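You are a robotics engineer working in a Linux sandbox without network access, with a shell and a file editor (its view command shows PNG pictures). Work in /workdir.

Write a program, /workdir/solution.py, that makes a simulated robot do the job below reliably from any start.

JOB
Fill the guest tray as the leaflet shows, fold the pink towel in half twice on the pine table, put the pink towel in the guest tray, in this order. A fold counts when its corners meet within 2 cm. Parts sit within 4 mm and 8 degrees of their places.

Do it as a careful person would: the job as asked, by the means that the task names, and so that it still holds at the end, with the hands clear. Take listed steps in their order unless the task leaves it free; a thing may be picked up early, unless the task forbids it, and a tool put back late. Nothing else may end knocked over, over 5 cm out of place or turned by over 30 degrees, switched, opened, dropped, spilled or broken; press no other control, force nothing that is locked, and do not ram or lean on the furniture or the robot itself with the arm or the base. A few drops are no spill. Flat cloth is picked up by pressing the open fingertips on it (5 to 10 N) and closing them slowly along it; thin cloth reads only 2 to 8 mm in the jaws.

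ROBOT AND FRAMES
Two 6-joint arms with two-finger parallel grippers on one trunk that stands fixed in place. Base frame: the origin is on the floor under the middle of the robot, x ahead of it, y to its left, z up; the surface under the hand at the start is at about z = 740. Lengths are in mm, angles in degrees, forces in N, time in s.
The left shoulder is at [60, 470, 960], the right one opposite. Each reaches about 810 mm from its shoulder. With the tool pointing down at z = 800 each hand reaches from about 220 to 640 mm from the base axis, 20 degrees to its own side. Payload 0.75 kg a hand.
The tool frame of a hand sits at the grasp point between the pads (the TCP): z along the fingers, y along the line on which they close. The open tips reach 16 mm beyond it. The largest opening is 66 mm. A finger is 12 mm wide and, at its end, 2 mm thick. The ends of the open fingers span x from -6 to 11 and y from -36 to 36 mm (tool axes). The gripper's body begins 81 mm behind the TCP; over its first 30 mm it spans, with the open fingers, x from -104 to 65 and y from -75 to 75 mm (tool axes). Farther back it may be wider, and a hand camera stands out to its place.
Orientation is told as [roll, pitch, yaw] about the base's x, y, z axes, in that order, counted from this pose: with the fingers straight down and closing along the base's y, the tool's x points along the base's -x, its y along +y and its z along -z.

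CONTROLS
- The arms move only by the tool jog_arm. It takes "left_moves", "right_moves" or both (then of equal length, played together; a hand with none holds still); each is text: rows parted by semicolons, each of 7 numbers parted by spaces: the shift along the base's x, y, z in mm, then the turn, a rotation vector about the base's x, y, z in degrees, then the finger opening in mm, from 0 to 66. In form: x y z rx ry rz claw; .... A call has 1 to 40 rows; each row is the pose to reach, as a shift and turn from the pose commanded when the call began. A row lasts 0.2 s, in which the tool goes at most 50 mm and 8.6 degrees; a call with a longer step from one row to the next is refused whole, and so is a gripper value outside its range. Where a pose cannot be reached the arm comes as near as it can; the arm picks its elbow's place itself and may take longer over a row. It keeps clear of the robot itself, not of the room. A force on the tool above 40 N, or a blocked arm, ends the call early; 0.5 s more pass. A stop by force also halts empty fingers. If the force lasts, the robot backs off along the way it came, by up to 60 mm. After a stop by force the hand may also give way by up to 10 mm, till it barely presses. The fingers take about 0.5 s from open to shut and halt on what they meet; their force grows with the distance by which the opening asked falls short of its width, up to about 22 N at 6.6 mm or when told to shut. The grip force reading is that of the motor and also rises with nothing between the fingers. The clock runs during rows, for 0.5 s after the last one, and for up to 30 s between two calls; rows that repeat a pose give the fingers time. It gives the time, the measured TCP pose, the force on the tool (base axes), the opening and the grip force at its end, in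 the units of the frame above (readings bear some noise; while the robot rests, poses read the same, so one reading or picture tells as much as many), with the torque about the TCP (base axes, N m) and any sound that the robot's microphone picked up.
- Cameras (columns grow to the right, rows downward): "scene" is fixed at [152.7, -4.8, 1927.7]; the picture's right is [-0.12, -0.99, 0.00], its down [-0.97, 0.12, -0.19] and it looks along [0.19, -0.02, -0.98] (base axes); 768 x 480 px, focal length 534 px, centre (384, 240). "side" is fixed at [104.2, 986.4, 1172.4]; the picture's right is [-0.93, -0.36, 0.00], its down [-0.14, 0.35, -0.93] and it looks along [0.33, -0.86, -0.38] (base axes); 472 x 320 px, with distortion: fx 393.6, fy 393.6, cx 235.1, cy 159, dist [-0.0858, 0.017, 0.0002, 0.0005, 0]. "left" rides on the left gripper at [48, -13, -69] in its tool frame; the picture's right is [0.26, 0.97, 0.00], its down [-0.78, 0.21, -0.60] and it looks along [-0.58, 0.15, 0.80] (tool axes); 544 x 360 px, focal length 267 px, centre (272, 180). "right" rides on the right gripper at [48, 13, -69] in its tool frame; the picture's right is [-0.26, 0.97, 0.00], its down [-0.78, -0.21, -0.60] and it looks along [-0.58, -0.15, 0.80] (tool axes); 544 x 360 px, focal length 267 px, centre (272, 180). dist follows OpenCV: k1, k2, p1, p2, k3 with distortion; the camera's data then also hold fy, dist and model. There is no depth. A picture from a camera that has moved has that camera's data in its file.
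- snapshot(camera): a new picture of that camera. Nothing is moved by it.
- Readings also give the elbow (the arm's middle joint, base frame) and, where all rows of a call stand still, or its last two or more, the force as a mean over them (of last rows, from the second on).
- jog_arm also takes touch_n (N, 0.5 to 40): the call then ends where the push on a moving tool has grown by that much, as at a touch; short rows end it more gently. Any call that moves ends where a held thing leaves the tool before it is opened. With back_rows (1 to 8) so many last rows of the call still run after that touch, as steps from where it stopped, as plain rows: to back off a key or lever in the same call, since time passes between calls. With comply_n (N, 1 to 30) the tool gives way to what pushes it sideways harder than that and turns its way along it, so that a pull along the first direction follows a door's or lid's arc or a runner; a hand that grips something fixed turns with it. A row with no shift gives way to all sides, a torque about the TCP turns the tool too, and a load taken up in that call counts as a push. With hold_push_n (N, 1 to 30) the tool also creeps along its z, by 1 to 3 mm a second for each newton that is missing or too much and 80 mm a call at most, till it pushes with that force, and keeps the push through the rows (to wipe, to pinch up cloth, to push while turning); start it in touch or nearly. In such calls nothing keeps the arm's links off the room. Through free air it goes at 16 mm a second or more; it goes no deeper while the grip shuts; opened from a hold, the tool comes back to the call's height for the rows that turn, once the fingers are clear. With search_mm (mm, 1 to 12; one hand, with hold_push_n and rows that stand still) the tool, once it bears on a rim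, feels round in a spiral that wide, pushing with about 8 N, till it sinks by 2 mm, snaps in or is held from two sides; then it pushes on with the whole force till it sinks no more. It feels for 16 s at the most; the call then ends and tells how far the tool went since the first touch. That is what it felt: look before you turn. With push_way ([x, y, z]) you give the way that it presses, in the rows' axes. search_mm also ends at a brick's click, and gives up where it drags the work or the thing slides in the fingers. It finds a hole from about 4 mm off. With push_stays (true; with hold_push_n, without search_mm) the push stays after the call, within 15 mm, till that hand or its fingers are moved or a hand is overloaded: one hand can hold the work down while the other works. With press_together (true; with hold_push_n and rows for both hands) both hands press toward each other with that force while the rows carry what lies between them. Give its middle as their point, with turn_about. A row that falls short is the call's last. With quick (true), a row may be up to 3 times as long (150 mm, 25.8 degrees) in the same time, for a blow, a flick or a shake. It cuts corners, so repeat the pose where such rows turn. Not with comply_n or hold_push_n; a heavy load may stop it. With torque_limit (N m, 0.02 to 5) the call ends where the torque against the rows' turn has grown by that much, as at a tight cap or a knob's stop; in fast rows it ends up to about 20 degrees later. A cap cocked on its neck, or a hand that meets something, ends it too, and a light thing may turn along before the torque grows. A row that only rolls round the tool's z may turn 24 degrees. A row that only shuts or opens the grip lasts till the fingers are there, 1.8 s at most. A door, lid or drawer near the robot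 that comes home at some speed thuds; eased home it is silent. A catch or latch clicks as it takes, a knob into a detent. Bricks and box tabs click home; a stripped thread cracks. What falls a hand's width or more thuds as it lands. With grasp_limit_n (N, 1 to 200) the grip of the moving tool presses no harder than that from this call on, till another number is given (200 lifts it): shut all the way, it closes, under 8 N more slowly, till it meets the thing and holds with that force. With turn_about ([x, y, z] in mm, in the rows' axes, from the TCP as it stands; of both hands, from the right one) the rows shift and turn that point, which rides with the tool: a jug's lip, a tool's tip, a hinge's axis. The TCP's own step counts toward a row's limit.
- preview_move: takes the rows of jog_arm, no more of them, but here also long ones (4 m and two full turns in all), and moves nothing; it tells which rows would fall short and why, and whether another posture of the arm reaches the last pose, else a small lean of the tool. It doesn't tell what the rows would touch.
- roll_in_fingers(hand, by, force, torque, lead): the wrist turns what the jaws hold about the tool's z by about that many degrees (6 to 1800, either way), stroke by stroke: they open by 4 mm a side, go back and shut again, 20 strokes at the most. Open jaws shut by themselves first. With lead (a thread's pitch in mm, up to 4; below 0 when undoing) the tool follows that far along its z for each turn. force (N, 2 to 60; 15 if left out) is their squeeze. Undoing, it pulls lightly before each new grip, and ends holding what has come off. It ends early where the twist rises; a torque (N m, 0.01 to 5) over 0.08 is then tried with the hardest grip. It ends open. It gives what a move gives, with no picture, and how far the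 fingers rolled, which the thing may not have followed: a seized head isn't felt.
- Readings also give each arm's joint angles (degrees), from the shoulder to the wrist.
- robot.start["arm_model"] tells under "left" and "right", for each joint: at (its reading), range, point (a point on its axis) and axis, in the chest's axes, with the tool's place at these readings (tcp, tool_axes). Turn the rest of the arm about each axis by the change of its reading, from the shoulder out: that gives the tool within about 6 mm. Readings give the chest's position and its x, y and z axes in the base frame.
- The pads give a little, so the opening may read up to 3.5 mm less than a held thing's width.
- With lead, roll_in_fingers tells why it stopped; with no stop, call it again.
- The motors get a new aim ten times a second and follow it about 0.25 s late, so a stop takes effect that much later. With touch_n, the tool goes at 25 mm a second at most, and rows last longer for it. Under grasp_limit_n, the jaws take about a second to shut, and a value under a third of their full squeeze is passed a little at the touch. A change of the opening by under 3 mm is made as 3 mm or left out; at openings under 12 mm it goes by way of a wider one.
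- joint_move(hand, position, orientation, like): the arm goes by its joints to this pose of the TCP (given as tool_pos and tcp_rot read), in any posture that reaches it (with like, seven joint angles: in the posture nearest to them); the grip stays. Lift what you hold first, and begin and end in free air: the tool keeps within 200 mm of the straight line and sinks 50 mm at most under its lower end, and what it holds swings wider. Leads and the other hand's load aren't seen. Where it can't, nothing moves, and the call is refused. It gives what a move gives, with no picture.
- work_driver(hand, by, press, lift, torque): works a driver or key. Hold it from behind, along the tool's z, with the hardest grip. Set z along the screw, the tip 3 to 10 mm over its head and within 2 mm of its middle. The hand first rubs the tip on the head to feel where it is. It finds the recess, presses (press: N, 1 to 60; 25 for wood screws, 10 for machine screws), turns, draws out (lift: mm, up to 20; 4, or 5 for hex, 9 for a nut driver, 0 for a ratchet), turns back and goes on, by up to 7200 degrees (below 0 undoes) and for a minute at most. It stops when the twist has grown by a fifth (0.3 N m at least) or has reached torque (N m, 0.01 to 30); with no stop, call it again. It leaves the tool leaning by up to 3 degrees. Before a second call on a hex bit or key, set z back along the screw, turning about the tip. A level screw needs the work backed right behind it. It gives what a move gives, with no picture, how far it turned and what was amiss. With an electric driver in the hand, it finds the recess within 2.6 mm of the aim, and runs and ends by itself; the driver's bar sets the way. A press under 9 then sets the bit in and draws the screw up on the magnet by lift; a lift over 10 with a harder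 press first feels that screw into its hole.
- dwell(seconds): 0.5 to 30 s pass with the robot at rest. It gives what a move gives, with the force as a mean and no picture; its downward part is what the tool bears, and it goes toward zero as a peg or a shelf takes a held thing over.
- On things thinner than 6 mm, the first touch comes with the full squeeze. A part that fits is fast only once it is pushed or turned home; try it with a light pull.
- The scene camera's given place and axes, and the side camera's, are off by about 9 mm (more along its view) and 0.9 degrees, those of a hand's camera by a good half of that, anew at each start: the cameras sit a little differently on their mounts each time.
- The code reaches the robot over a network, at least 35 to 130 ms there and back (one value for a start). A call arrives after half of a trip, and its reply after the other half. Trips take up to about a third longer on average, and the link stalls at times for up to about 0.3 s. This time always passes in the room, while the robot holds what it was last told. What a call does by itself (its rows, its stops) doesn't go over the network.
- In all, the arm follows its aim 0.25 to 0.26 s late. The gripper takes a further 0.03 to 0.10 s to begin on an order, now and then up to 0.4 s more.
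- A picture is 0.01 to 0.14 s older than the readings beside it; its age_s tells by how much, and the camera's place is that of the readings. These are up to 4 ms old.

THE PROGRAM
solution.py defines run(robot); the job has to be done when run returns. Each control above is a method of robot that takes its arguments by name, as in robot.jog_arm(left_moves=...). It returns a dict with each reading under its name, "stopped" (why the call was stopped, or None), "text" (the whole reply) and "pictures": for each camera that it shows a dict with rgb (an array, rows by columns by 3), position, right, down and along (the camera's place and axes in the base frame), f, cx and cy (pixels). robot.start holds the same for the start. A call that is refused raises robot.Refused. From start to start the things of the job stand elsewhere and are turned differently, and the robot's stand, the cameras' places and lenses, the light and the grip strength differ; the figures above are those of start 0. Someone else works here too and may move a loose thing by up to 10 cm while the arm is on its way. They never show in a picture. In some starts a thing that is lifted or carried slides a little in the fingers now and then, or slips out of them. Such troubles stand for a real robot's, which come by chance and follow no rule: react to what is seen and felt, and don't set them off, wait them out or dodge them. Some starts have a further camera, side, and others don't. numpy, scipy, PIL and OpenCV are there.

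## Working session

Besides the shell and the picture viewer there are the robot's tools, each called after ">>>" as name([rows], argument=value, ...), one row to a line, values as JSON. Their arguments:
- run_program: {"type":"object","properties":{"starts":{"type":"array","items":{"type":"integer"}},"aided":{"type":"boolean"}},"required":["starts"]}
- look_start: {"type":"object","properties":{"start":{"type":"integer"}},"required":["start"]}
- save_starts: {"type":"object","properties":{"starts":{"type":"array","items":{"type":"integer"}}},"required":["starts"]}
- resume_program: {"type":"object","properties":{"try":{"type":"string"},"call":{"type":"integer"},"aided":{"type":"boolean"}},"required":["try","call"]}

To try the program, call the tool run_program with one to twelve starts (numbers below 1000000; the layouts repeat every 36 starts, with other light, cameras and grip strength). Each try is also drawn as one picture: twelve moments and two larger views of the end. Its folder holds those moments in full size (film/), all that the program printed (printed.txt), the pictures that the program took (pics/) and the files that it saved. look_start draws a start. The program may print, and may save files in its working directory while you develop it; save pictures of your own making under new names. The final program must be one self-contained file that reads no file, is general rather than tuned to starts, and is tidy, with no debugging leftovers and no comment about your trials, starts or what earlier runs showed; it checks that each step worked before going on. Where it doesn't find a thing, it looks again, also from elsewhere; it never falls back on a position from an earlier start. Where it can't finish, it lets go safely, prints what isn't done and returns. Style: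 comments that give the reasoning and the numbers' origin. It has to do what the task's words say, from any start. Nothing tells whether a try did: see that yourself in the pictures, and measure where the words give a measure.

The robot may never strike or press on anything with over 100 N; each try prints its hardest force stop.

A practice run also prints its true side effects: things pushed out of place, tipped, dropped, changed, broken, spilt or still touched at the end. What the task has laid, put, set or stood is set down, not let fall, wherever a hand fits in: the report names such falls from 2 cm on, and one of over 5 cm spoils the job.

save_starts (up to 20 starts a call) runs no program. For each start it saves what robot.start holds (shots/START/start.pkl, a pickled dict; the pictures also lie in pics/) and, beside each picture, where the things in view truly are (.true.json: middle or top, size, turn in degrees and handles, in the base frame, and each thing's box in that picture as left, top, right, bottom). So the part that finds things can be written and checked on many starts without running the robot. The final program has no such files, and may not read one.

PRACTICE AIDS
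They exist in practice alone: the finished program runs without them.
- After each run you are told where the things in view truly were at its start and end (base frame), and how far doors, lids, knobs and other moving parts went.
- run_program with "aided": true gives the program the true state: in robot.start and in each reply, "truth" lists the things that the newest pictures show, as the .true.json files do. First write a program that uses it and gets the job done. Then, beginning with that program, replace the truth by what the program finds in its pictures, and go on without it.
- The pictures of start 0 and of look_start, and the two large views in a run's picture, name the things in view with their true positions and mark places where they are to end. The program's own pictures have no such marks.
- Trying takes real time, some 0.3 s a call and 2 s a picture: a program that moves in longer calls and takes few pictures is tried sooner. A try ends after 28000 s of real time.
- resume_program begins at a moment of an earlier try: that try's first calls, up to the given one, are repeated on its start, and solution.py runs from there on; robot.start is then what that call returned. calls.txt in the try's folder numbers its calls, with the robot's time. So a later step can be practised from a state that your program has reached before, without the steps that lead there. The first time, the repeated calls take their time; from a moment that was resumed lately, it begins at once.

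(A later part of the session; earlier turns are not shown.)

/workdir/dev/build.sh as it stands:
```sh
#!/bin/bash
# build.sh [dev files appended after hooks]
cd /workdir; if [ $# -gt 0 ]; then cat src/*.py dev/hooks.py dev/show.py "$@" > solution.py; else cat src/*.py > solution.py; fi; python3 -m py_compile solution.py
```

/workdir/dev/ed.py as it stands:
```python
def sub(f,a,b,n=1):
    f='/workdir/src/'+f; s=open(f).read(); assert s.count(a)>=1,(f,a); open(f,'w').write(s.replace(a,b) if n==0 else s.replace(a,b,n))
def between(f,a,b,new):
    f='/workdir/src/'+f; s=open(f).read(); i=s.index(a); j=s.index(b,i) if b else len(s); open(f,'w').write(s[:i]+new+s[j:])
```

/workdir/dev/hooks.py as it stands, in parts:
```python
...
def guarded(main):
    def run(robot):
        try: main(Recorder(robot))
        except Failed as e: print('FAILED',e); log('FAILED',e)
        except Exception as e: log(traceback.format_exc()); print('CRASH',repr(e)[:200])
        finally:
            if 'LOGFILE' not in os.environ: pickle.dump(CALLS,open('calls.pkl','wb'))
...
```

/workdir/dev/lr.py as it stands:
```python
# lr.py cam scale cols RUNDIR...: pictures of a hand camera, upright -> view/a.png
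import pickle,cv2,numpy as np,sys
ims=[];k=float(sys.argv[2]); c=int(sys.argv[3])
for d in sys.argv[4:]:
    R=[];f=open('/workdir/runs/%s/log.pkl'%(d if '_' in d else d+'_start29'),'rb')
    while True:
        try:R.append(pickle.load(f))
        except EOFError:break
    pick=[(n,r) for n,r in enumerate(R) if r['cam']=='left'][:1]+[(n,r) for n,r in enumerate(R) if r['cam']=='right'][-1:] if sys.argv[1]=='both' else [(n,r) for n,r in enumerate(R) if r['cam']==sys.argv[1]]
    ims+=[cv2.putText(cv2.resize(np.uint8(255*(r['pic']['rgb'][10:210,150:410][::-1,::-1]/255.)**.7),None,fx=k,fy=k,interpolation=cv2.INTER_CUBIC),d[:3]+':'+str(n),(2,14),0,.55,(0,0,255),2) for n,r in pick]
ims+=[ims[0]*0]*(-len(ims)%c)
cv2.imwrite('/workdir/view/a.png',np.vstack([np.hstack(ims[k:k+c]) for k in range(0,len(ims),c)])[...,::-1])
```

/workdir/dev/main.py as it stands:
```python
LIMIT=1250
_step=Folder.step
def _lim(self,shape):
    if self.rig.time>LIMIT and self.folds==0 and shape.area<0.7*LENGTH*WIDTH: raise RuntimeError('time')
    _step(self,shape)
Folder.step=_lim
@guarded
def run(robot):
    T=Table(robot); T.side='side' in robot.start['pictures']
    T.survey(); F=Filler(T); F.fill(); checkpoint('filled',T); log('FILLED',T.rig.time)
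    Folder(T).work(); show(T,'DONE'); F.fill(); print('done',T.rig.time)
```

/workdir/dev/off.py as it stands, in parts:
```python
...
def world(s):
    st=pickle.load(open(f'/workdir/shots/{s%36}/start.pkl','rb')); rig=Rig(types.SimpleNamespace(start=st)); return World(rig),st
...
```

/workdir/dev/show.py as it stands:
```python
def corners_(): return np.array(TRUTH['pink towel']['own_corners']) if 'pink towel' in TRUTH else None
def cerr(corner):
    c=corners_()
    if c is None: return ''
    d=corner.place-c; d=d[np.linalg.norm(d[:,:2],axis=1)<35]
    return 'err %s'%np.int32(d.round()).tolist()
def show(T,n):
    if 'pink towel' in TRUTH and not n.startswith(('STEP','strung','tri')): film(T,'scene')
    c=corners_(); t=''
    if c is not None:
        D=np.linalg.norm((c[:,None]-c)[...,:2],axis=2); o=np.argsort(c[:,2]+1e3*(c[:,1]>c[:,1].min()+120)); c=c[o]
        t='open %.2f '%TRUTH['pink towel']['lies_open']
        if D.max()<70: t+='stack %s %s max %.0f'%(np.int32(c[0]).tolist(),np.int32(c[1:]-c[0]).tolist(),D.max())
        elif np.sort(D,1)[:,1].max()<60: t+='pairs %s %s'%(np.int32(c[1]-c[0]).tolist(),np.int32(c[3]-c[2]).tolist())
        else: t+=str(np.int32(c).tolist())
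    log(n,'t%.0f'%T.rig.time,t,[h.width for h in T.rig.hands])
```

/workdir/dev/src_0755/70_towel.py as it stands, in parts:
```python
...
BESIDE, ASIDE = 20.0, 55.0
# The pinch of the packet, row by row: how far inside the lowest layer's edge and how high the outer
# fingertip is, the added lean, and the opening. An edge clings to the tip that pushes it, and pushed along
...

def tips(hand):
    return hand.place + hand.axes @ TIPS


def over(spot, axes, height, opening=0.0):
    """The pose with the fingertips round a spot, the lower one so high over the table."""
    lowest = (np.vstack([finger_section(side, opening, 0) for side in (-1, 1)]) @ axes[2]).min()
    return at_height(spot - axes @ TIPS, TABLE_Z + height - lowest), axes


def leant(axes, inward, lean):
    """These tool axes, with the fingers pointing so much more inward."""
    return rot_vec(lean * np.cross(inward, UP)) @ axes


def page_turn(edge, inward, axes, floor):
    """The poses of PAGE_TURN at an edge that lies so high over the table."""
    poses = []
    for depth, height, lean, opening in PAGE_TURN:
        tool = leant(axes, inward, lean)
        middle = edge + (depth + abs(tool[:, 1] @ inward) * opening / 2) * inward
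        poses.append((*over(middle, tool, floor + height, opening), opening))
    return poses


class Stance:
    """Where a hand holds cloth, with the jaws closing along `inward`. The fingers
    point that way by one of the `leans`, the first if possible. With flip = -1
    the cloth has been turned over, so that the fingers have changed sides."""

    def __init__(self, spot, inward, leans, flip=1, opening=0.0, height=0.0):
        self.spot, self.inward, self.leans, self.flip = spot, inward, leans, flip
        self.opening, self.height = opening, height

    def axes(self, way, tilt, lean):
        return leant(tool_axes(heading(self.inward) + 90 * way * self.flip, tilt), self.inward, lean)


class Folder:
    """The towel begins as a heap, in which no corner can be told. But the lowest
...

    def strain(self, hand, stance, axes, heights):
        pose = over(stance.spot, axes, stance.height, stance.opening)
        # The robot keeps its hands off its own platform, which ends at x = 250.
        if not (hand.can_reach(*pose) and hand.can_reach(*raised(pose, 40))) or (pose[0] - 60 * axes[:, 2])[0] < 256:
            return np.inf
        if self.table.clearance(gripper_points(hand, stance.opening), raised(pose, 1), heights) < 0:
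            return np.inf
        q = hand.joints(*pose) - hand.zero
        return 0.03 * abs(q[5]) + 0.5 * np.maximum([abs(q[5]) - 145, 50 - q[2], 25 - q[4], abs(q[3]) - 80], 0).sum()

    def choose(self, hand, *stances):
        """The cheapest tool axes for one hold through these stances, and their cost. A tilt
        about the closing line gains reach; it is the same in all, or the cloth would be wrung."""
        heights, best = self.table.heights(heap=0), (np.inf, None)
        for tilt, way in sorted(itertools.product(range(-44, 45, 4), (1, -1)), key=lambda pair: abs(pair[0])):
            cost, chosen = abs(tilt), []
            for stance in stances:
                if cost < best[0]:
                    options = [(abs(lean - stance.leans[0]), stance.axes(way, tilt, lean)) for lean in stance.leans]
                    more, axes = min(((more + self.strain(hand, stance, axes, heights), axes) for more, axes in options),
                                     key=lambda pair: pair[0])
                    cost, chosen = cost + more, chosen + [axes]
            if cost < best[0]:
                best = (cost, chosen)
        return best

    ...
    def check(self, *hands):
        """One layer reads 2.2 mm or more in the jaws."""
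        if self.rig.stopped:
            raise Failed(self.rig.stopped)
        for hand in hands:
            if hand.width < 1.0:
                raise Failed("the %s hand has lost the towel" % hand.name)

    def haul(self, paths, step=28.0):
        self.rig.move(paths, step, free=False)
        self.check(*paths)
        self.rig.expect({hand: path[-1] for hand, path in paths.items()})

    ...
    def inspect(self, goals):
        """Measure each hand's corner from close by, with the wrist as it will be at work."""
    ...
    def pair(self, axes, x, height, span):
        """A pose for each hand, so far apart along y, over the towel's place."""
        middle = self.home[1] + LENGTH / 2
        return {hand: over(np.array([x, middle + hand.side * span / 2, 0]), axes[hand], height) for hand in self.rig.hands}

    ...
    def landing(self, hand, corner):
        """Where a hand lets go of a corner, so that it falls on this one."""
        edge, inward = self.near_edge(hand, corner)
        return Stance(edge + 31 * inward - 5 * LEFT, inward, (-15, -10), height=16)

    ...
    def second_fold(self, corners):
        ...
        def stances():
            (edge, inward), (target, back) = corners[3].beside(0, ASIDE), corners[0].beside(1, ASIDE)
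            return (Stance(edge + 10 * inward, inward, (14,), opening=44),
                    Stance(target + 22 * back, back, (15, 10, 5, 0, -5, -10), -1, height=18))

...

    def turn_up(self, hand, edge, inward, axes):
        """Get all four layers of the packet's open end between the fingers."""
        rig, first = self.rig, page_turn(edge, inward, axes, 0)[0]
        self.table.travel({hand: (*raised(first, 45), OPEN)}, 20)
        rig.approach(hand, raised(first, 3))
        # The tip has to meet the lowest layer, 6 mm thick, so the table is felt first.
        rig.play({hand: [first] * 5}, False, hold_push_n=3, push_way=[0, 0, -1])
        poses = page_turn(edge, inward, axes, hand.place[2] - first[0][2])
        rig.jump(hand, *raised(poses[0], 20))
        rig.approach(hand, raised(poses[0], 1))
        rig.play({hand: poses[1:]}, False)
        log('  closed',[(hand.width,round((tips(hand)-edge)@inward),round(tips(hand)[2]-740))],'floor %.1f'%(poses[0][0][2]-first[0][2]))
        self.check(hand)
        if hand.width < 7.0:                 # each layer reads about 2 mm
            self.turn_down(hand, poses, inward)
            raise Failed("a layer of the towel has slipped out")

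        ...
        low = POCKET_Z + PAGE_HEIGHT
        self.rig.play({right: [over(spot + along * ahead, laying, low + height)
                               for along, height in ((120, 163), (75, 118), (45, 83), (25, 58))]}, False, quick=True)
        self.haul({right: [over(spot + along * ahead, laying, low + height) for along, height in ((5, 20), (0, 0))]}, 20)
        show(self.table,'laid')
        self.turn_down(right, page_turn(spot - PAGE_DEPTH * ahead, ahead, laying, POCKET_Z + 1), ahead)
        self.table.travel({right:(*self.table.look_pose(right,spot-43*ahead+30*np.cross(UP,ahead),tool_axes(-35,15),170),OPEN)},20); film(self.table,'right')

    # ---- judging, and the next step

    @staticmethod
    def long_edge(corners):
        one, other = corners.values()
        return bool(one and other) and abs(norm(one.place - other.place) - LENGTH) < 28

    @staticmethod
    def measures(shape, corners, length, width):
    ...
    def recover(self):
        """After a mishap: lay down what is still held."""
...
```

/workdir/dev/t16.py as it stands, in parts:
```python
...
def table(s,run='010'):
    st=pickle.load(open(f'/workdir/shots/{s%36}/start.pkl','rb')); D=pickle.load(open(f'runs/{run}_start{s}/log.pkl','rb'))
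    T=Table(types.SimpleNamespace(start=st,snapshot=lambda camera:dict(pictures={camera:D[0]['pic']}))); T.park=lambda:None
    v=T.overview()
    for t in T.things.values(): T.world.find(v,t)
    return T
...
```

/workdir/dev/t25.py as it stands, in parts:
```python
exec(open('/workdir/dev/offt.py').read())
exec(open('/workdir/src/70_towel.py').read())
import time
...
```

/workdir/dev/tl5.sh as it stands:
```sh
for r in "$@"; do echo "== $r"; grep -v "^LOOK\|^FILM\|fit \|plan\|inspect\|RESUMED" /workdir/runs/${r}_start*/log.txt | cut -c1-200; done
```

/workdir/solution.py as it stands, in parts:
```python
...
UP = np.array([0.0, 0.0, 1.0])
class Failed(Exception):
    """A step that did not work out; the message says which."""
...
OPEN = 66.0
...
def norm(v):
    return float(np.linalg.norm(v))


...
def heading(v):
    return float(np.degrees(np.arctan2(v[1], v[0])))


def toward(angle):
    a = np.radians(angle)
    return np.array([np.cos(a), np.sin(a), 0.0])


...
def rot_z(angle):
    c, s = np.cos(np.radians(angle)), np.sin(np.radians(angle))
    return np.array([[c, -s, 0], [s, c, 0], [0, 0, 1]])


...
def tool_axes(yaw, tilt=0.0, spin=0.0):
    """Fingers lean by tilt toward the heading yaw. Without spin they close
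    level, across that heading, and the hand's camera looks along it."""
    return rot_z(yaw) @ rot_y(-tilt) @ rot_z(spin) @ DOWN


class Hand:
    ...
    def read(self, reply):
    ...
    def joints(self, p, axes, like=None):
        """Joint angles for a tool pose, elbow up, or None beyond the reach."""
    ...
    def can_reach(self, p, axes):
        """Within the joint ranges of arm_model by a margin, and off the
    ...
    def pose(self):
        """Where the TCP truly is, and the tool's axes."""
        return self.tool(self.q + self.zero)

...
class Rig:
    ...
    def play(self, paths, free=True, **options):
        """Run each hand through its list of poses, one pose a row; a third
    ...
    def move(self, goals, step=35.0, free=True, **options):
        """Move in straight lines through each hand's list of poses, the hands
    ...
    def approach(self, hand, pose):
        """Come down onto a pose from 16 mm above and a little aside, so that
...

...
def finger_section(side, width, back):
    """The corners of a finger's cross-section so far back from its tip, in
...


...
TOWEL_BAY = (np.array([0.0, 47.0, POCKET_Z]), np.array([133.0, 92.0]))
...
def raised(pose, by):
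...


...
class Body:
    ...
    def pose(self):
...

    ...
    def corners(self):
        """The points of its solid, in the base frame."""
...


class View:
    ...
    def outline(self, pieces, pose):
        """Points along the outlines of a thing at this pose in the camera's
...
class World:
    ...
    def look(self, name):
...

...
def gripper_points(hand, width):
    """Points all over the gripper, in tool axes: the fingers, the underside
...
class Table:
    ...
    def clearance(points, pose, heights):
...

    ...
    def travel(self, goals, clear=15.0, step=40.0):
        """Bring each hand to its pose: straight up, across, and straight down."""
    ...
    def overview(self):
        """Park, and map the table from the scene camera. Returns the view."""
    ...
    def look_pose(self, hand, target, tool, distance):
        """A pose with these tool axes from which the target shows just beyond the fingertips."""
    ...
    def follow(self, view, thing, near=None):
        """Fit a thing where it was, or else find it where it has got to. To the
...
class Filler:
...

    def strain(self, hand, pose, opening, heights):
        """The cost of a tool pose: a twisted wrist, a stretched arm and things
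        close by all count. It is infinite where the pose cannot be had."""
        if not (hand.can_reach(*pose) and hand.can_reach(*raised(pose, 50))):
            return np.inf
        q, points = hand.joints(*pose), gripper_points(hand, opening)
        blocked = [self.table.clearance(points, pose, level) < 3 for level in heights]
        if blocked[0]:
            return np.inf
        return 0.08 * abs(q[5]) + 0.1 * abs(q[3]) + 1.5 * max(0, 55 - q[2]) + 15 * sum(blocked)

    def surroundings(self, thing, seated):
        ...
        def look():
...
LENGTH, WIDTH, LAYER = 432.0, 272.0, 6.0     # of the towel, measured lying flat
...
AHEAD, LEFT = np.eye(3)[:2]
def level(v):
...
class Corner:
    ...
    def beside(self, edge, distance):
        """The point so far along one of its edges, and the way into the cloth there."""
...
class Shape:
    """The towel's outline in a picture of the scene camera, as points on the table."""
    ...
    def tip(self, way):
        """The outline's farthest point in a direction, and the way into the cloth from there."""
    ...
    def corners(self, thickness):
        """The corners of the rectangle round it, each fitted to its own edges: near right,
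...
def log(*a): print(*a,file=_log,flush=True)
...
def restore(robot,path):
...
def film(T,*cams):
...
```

```bash
cd /workdir; python3 - <<'EOF'
exec(open('/workdir/dev/ed.py').read())
f='70_towel.py'
between(f,"# The pinch of the packet, row by row","def tips(hand)",'''# The pinch of the packet, told for one corner of the outer fingertip: how far inside the edge and how high it
# is, the opening, and the tool's lean, tilt and yaw. An edge clings to the tip that pushes it, and pushed along
# the table it would crumple. So the tip goes the way of a page being turned, toward the waiting inner finger.
PAGE_PUSH = [(depth, 1, OPEN, 24, 0, 8) for depth in (-20, -20, -20, -20, -20, -13, -6, 0, 5, 9, 9)]
# The lowest layer lies only on the very end of the tip. Tilting about the one corner puts the other 6 mm over it.
PAGE_TURN = [(11, 10, 60, 20, 0, 10), (14, 20, 55, 15, 0, 12), (19, 28, 50, 12, 3, 14), (25, 32, 45, 10, 10, 16),
             (29, 33, 42, 10, 18, 16), (31, 34, 40, 10, 26, 16), (32, 34, 38, 10, 35, 14), (32, 34, 35, 10, 35, 7),
             (32, 34, 30, 10, 35, 0), (33, 34, 22, 10, 35, 0), *((34, 34, opening, 10, 35, 0) for opening in (14, 5, 0, 0))]
PAGE_BACK = [(*row, 10, 35, 0) for row in ((33, 35, 10), (30, 35, 22), (24, 33, 36), (15, 28, 48), (7, 24, 56))]
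HANG_LEAN = 28


''')
between(f,"def page_turn(edge","class Stance",'''def page_pose(edge, inward, row):
    """The pose for a row of the packet's pinch, at an edge that lies so."""
    depth, height, opening, lean, tilt, yaw = row
    axes = rot_z(yaw) @ leant(tool_axes(heading(inward) - 90, tilt, 180), inward, lean)
    corner = edge + depth * inward + 5 * np.cross(inward, UP) + (height + 0.7) * UP
    return corner - axes @ finger_section(1, opening, 0)[2], axes, opening


def page_held(edge, inward, further, higher, lean=HANG_LEAN):
    """The pose that holds the packet's end so much further in and higher up than it was pinched."""
    depth, height, opening, _, tilt, yaw = PAGE_TURN[-1]
    return page_pose(edge, inward, (depth + further, height + higher, opening, lean, tilt, yaw))


''')
between(f,"    def strain(self","    def choose",'''    def strain(self, hand, pose, opening, heights):
        """How hard a pose is on the wrist; infinite if it is out of reach or something is in the way."""
        # The robot keeps its hands off its own platform, which ends at x = 250.
        if not (hand.can_reach(*pose) and hand.can_reach(*raised(pose, 40))) or (pose[0] - 60 * pose[1][:, 2])[0] < 256:
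            return np.inf
        if self.table.clearance(gripper_points(hand, opening), raised(pose, 1), heights) < 0:
            return np.inf
        q = hand.joints(*pose) - hand.zero
        return 0.03 * abs(q[5]) + 0.5 * np.maximum([abs(q[5]) - 145, 50 - q[2], 25 - q[4], abs(q[3]) - 80], 0).sum()

''')
sub(f,'''                    more, axes = min(((more + self.strain(hand, stance, axes, heights), axes) for more, axes in options),
                                     key=lambda pair: pair[0])''','''                    more, axes = min(((more + self.strain(hand, over(stance.spot, axes, stance.height, stance.opening),
                                                          stance.opening, heights), axes) for more, axes in options),
                                     key=lambda pair: pair[0])''')
sub(f,"edge + 31 * inward - 5 * LEFT","edge + 31 * inward - 10 * LEFT")
sub(f,"corners[0].beside(1, ASIDE)\n","corners[0].beside(1, ASIDE - 4)\n")
sub(f,"target + 22 * back","target + 19 * back")
between(f,"    def turn_up(self","    # ---- judging",'''    # ---- stowing

    @staticmethod
    def open_end(corner):
        """Where the packet is taken, and the way into it. The lowest layer's edge mostly lies 8 mm inside the outline."""
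        edge, inward = corner.beside(1, ASIDE)
        return edge + 8 * inward, inward

    def take_packet(self, corner):
        """Get all four layers of the open end between the right hand's fingers, and let the packet hang."""
        rig, right = self.rig, self.rig.right
        self.inspect({right: (corner, page_pose(*self.open_end(corner), (0, 0, OPEN, 20, 0, 0))[1])})
        self.table.follow(self.world.look("scene"), self.table.tray)
        edge, inward = self.open_end(corner)
        push, heights = [page_pose(edge, inward, row) for row in PAGE_PUSH], self.table.heights(heap=0)
        if any(self.strain(right, pose[:2], pose[2], heights) == np.inf for pose in (push[0], page_pose(edge, inward, PAGE_TURN[1]))):
            raise Failed("the folded towel lies out of the right hand's reach")
        self.table.travel({right: (*raised(push[0], 45), OPEN)}, 20)
        rig.approach(right, raised(push[0], 3))
        # The tip has to meet the lowest layer, 6 mm thick, so it is pressed on the table.
        rig.play({right: push}, False, hold_push_n=3, push_way=[0, 0, -1])
        edge = edge + (right.place[2] - push[-1][0][2] + 1) * UP
        log('  pushed rim %.0f dz %.1f'%(rim(edge,inward),edge[2]-740))
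        rig.play({right: [page_pose(edge, inward, row) for row in PAGE_TURN]}, False)
        stage(self,'closed')
        self.check(right)
        self.haul({right: [page_held(edge, inward, 25, 56, 14)]}, 20)
        stage(self,'lifted','right')
        if missed():
            self.haul({right: [page_held(edge, inward, 0, 0, 10)]}, 12)
            self.turn_down(edge, inward)
            raise Failed("a layer of the towel has slipped out")
        self.haul({right: [page_held(edge, inward, 100, 228)]}, 22)

    def turn_down(self, edge, inward):
        """Let the held end fall back after the outer finger, and draw the hand off."""
        right = self.rig.right
        self.rig.play({right: [page_pose(edge, inward, row) for row in PAGE_BACK]}, False)
        self.rig.move({right: [(right.place - back * inward + up * UP, right.axes) for back, up in ((18, 6), (30, 60))]}, 12, free=False)

    def lay_packet(self, edge, inward):
        """Lay the hanging packet down briskly, fold first, so that its open end comes to lie at this edge."""
        right = self.rig.right
        self.haul({right: [page_held(edge, inward, 165, 223)]}, 22)
        self.rig.robot.dwell(seconds=1)
        stage(self,'hang')
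        self.rig.play({right: [page_held(edge, inward, *row) for row in ((120, 163), (75, 118), (45, 83), (25, 58))]}, False, quick=True)
        log('  quick',right.width)
        self.haul({right: [page_held(edge, inward, 5, 20, 16), page_held(edge, inward, 0, 0, 10)]}, 20)
        stage(self,'laid')
        self.turn_down(edge, inward)

    def stow(self, corner):
        """Take the packet by its open end, which locks the corners together, and lay it along the bay."""
        self.take_packet(corner)
        place, axes = self.table.tray.pose()
        # The end falls 8 mm beyond its aim.
        self.lay_packet(place + axes @ (TOWEL_BAY[0] + [8 - LENGTH / 4, WIDTH / 4 + 2 - ASIDE, 1]), level(axes[:, 0]))
        endlook(self,place + axes @ (TOWEL_BAY[0] + [- LENGTH / 4, WIDTH / 4, 12]),level(axes[:, 0]))

''')
EOF
cat >> dev/show.py <<'EOF'
i_=lambda v:np.int32(np.round(v)).tolist()
ORDER=[]
def stack(fresh=False):
    c=corners_()
    if c is None: return ''
    if fresh or not ORDER: ORDER[:]=np.argsort(c[:,2])
    c=c[ORDER]; return '%s %s max %.0f'%(i_(c[0]-[0,0,740]),i_(c[1:]-c[0]),np.linalg.norm((c[:,None]-c)[...,:2],axis=2).max())
def spread_(): c=corners_(); return np.linalg.norm((c[:,None]-c)[...,:2],axis=2).max()
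def rim(edge,inward):
    c=corners_()
    return 99 if c is None else (c[c[:,2].argmin()]-edge)@inward-3
def stage(F,name,cam='scene'):
    if corners_() is not None: film(F.table,cam)
    log('  '+name,F.rig.right.width,'SHORT'*F.rig.short,stack())
def missed(): return corners_() is not None and corners_()[:,2].min()<762
def endlook(F,p,inward):
    if corners_() is None: return
    T=F.table; H=F.rig.right
    T.travel({H:(*T.look_pose(H,p+15*(inward+np.cross(inward,UP)),tool_axes(heading(inward)-35,10),170),OPEN)},20); stage(F,'end','right')
EOF
cat > dev/sc7.py <<'EOF'
BASE_=(list(PAGE_PUSH),list(PAGE_TURN),list(PAGE_BACK),page_held)
def setvar(tilt=35,mid=28,push=9,aside=55,h=34,lean=10):
    global PAGE_PUSH,PAGE_TURN,PAGE_BACK,ASIDE
    PAGE_PUSH=[(e+(push-9)*max(e,0)/9,*m) for e,*m in BASE_[0]]
    def mod(r,first): 
        e,z,w,l,t,y=r; return (e+(push-9)*first,z*h/34,w,l+(lean-10)*min(1,(24-l)/14),t*tilt/35,y)
    PAGE_TURN=[mod(r,max(0,1-k/3)) for k,r in enumerate(BASE_[1])]; PAGE_BACK=[mod(r,0) for r in BASE_[2]]
    page_held.__defaults__=(mid,); ASIDE=aside
_stow=Folder.stow; CYCLES=5
def _cycles(F,corner):
    rng=np.random.default_rng(int(os.getcwd().split('start')[-1])+1000*int(os.getcwd().split('/')[-1][:3])); stack(True)
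    for n in range(CYCLES):
        v={k:o[rng.integers(2)] for k,o in FACTORS.items()}; setvar(**v); log('TRIAL',v,stack())
        try:
            F.take_packet(corner); edge=F.home+[ASIDE,12,1]
            F.haul({F.rig.right:[page_held(edge+[0,-60,0],toward(20),0,228)]},22)
            F.lay_packet(edge,LEFT); endlook(F,F.home+12*UP,LEFT)
        except Failed as e:
            log('  FAILED',e)
            with contextlib.suppress(Failed): F.recover()
        corner=Shape(F.table.overview()).corners(24)[0]; log('  after',stack())
        if corner is None or spread_()>32: break
    setvar(); log('REAL',stack())
    if corner is None: raise RuntimeError('spoilt')
    try: _stow(F,corner)
    except Failed as e: log('  FAILED',e)
    show(F.table,'DONE'); raise RuntimeError('over')
FACTORS=dict(tilt=(32,44),mid=(12,30),push=(7,12),aside=(48,62),h=(29,36))
Folder.stow=_cycles
EOF
cat > dev/exp31.py <<'EOF'
CYCLES=1
@guarded
def run(robot):
    F=restore(robot,'/workdir/runs/047_start29/ck_packet.pkl'); T=F.table; T.side=False
    F.stow(Shape(F.table.overview()).corners(24)[0])
EOF
dev/build.sh dev/sc7.py dev/exp31.py; python3 - <<'EOF'
import os
os.environ['LOGFILE']='/dev/null'
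exec(open('/workdir/solution.py').read())
print(finger_section(1,10,0)); print(page_pose(np.array([375,0,740.]),LEFT,PAGE_TURN[-1]))
setvar(44,30,12,48,29); print(np.round(PAGE_TURN))
EOF
```

```text
[[-2.5  5.  16. ]
 [-2.5  6.6 16. ]
 [ 7.5  5.  16. ]
 [ 7.5  6.6 16. ]]
(array([364.7,  32.5, 783.4]), array([[ 0.8, -0. ,  0.6],
       [-0.1, -1. ,  0.1],
       [ 0.6, -0.2, -0.8]]), 0)
[[14.  9. 60. 20.  0. 10.]
 [16. 17. 55. 15.  0. 12.]
 [20. 24. 50. 12.  4. 14.]
 [25. 27. 45. 10. 13. 16.]
 [29. 28. 42. 10. 23. 16.]
 [31. 29. 40. 10. 33. 16.]
 [32. 29. 38. 10. 44. 14.]
 [32. 29. 35. 10. 44.  7.]
 [32. 29. 30. 10. 44.  0.]
 [33. 29. 22. 10. 44.  0.]
 [34. 29. 14. 10. 44.  0.]
 [34. 29.  5. 10. 44.  0.]
 [34. 29.  0. 10. 44.  0.]
 [34. 29.  0. 10. 44.  0.]]
```

>>> resume_program(try="047_start29", call=475, aided=true)

```text
start 29: the program ran to its end; ended at 829 s after 40 calls; force stops 0; side effects: none; picture: runs/077_start29/film.png
truly, at the start (base frame, mm): soap dish middle [442.0, 399.0, 750.0], turned -50.0 degrees; guest soap middle [653.0, 260.0, 752.0], turned 67.0 degrees; tumbler middle [552.0, 171.0, 784.0], turned 143.0 degrees; guest lotion middle [301.0, 148.0, 780.0], turned 109.0 degrees; guest shampoo middle [532.0, 280.0, 780.0], turned 28.0 degrees; pink towel middle [470.0, 4.0, 760.0], its own corners [[352.0, 36.0, 743.0], [432.0, -59.0, 743.0], [567.0, -128.0, 744.0], [370.0, 14.0, 764.0]], 28% lying open; pine table top [615.0, -100.0, 740.0], turned -90.0 degrees; guest tray top [445.0, -338.0, 745.0], turned -90.0 degrees
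truly, at the end (base frame, mm): soap dish middle [367.0, -481.0, 755.0], turned 90.0 degrees; guest soap middle [365.0, -483.0, 761.0], turned 90.0 degrees; tumbler middle [536.0, -481.0, 789.0], turned 16.0 degrees; guest lotion middle [459.0, -460.0, 784.0], turned -36.0 degrees; guest shampoo middle [458.0, -503.0, 784.0], turned -71.0 degrees; pink towel middle [378.0, 113.0, 752.0], its own corners [[317.0, 6.0, 743.0], [321.0, -3.0, 747.0], [333.0, -1.0, 754.0], [326.0, 13.0, 763.0]], 26% lying open; pine table top [615.0, -100.0, 740.0], turned -90.0 degrees; guest tray top [445.0, -338.0, 745.0], turned -90.0 degrees; guest tray middle [445.0, -385.0, 752.0], turned -90.0 degrees
CRASH RuntimeError('over')
```

```bash
cd /workdir; dev/tl5.sh 077; python3 dev/lr.py right 1.5 3 077
```

```text
== 077
TRIAL {'tilt': 44, 'mid': 30, 'push': 7, 'aside': 48, 'h': 36} [323, 0, 3] [[-7, -2, 5], [1, -8, 13], [8, 2, 21]] max 16
  pushed rim 0 dz 1.5
  closed 8.8  [318, 25, 32] [[-4, 4, 13], [9, 12, 31], [12, 18, 29]] max 22
  lifted 8.8  [320, 45, 83] [[-4, 3, 13], [8, 11, 31], [12, 17, 30]] max 21
  hang 8.5  [332, 177, 239] [[-16, 6, 8], [-8, 7, 32], [-5, 14, 33]] max 17
  quick 8.5
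  laid 8.5  [320, 25, 24] [[-7, 3, 17], [6, 12, 36], [10, 19, 32]] max 23
  end 65.5  [322, 5, 3] [[-5, -5, 5], [8, -7, 13], [3, 7, 20]] max 15
  after [322, 5, 3] [[-5, -5, 5], [8, -7, 13], [3, 7, 20]] max 15
REAL [322, 5, 3] [[-5, -5, 5], [8, -7, 13], [3, 7, 20]] max 15
  pushed rim -3 dz 1.5
  closed 7.9  [322, 7, 4] [[-7, 25, 44], [2, 37, 59], [0, 45, 58]] max 45
  lifted 7.9  [319, 5, 5] [[-8, 49, 95], [3, 60, 110], [0, 68, 110]] max 68
  FAILED a layer of the towel has slipped out
DONE t829 open 0.26 stack [317, 6, 743] [[4, -9, 4], [16, -7, 11], [9, 7, 20]] max 17 [43.6, 56.2]
Traceback (most recent call last):
  File "solution.py", line 2266, in run
    try: main(Recorder(robot))
         ~~~~^^^^^^^^^^^^^^^^^
  File "solution.py", line 2364, in run
    F.stow(Shape(F.table.overview()).corners(24)[0])
    ~~~~~~^^^^^^^^^^^^^^^^^^^^^^^^^^^^^^^^^^^^^^^^^^
  File "solution.py", line 2357, in _cycles
    show(F.table,'DONE'); raise RuntimeError('over')
                          ^^^^^^^^^^^^^^^^^^^^^^^^^^
RuntimeError: over
```

View /workdir/view/a.png

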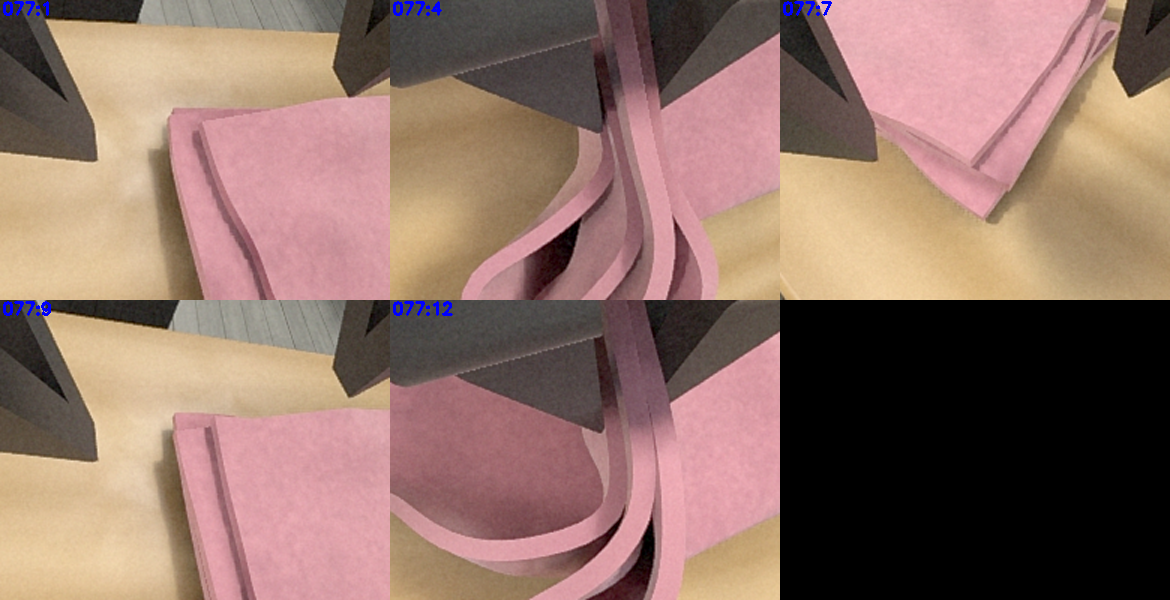

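```bash
cd /workdir; python3 - <<'EOF'
s=open('dev/sc7.py').read()
s=s.replace("CYCLES=5","CYCLES=8")
s=s.replace("""    try: _stow(F,corner)
    except Failed as e: log('  FAILED',e)
""","""    for n in range(3):
        try: _stow(F,corner); break
        except Failed as e:
            log('  FAILED',e)
            with contextlib.suppress(Failed): F.recover()
            corner=Shape(F.table.overview()).corners(24)[0]
            if corner is None: break
    F.table.overview()
""")
s=s.replace("show(F.table,'DONE'); raise RuntimeError('over')","show(F.table,'DONE'); raise SystemError")
open('dev/sc7.py','w').write(s)
s=open('dev/hooks.py').read()
s=s.replace("        except Exception as e:","        except SystemError: pass\n        except Exception as e:")
open('dev/hooks.py','w').write(s)
EOF
dev/build.sh dev/sc7.py dev/main.py; python3 -c "compile(open('solution.py').read(),'s','exec')"
```

```text
(no output)
```

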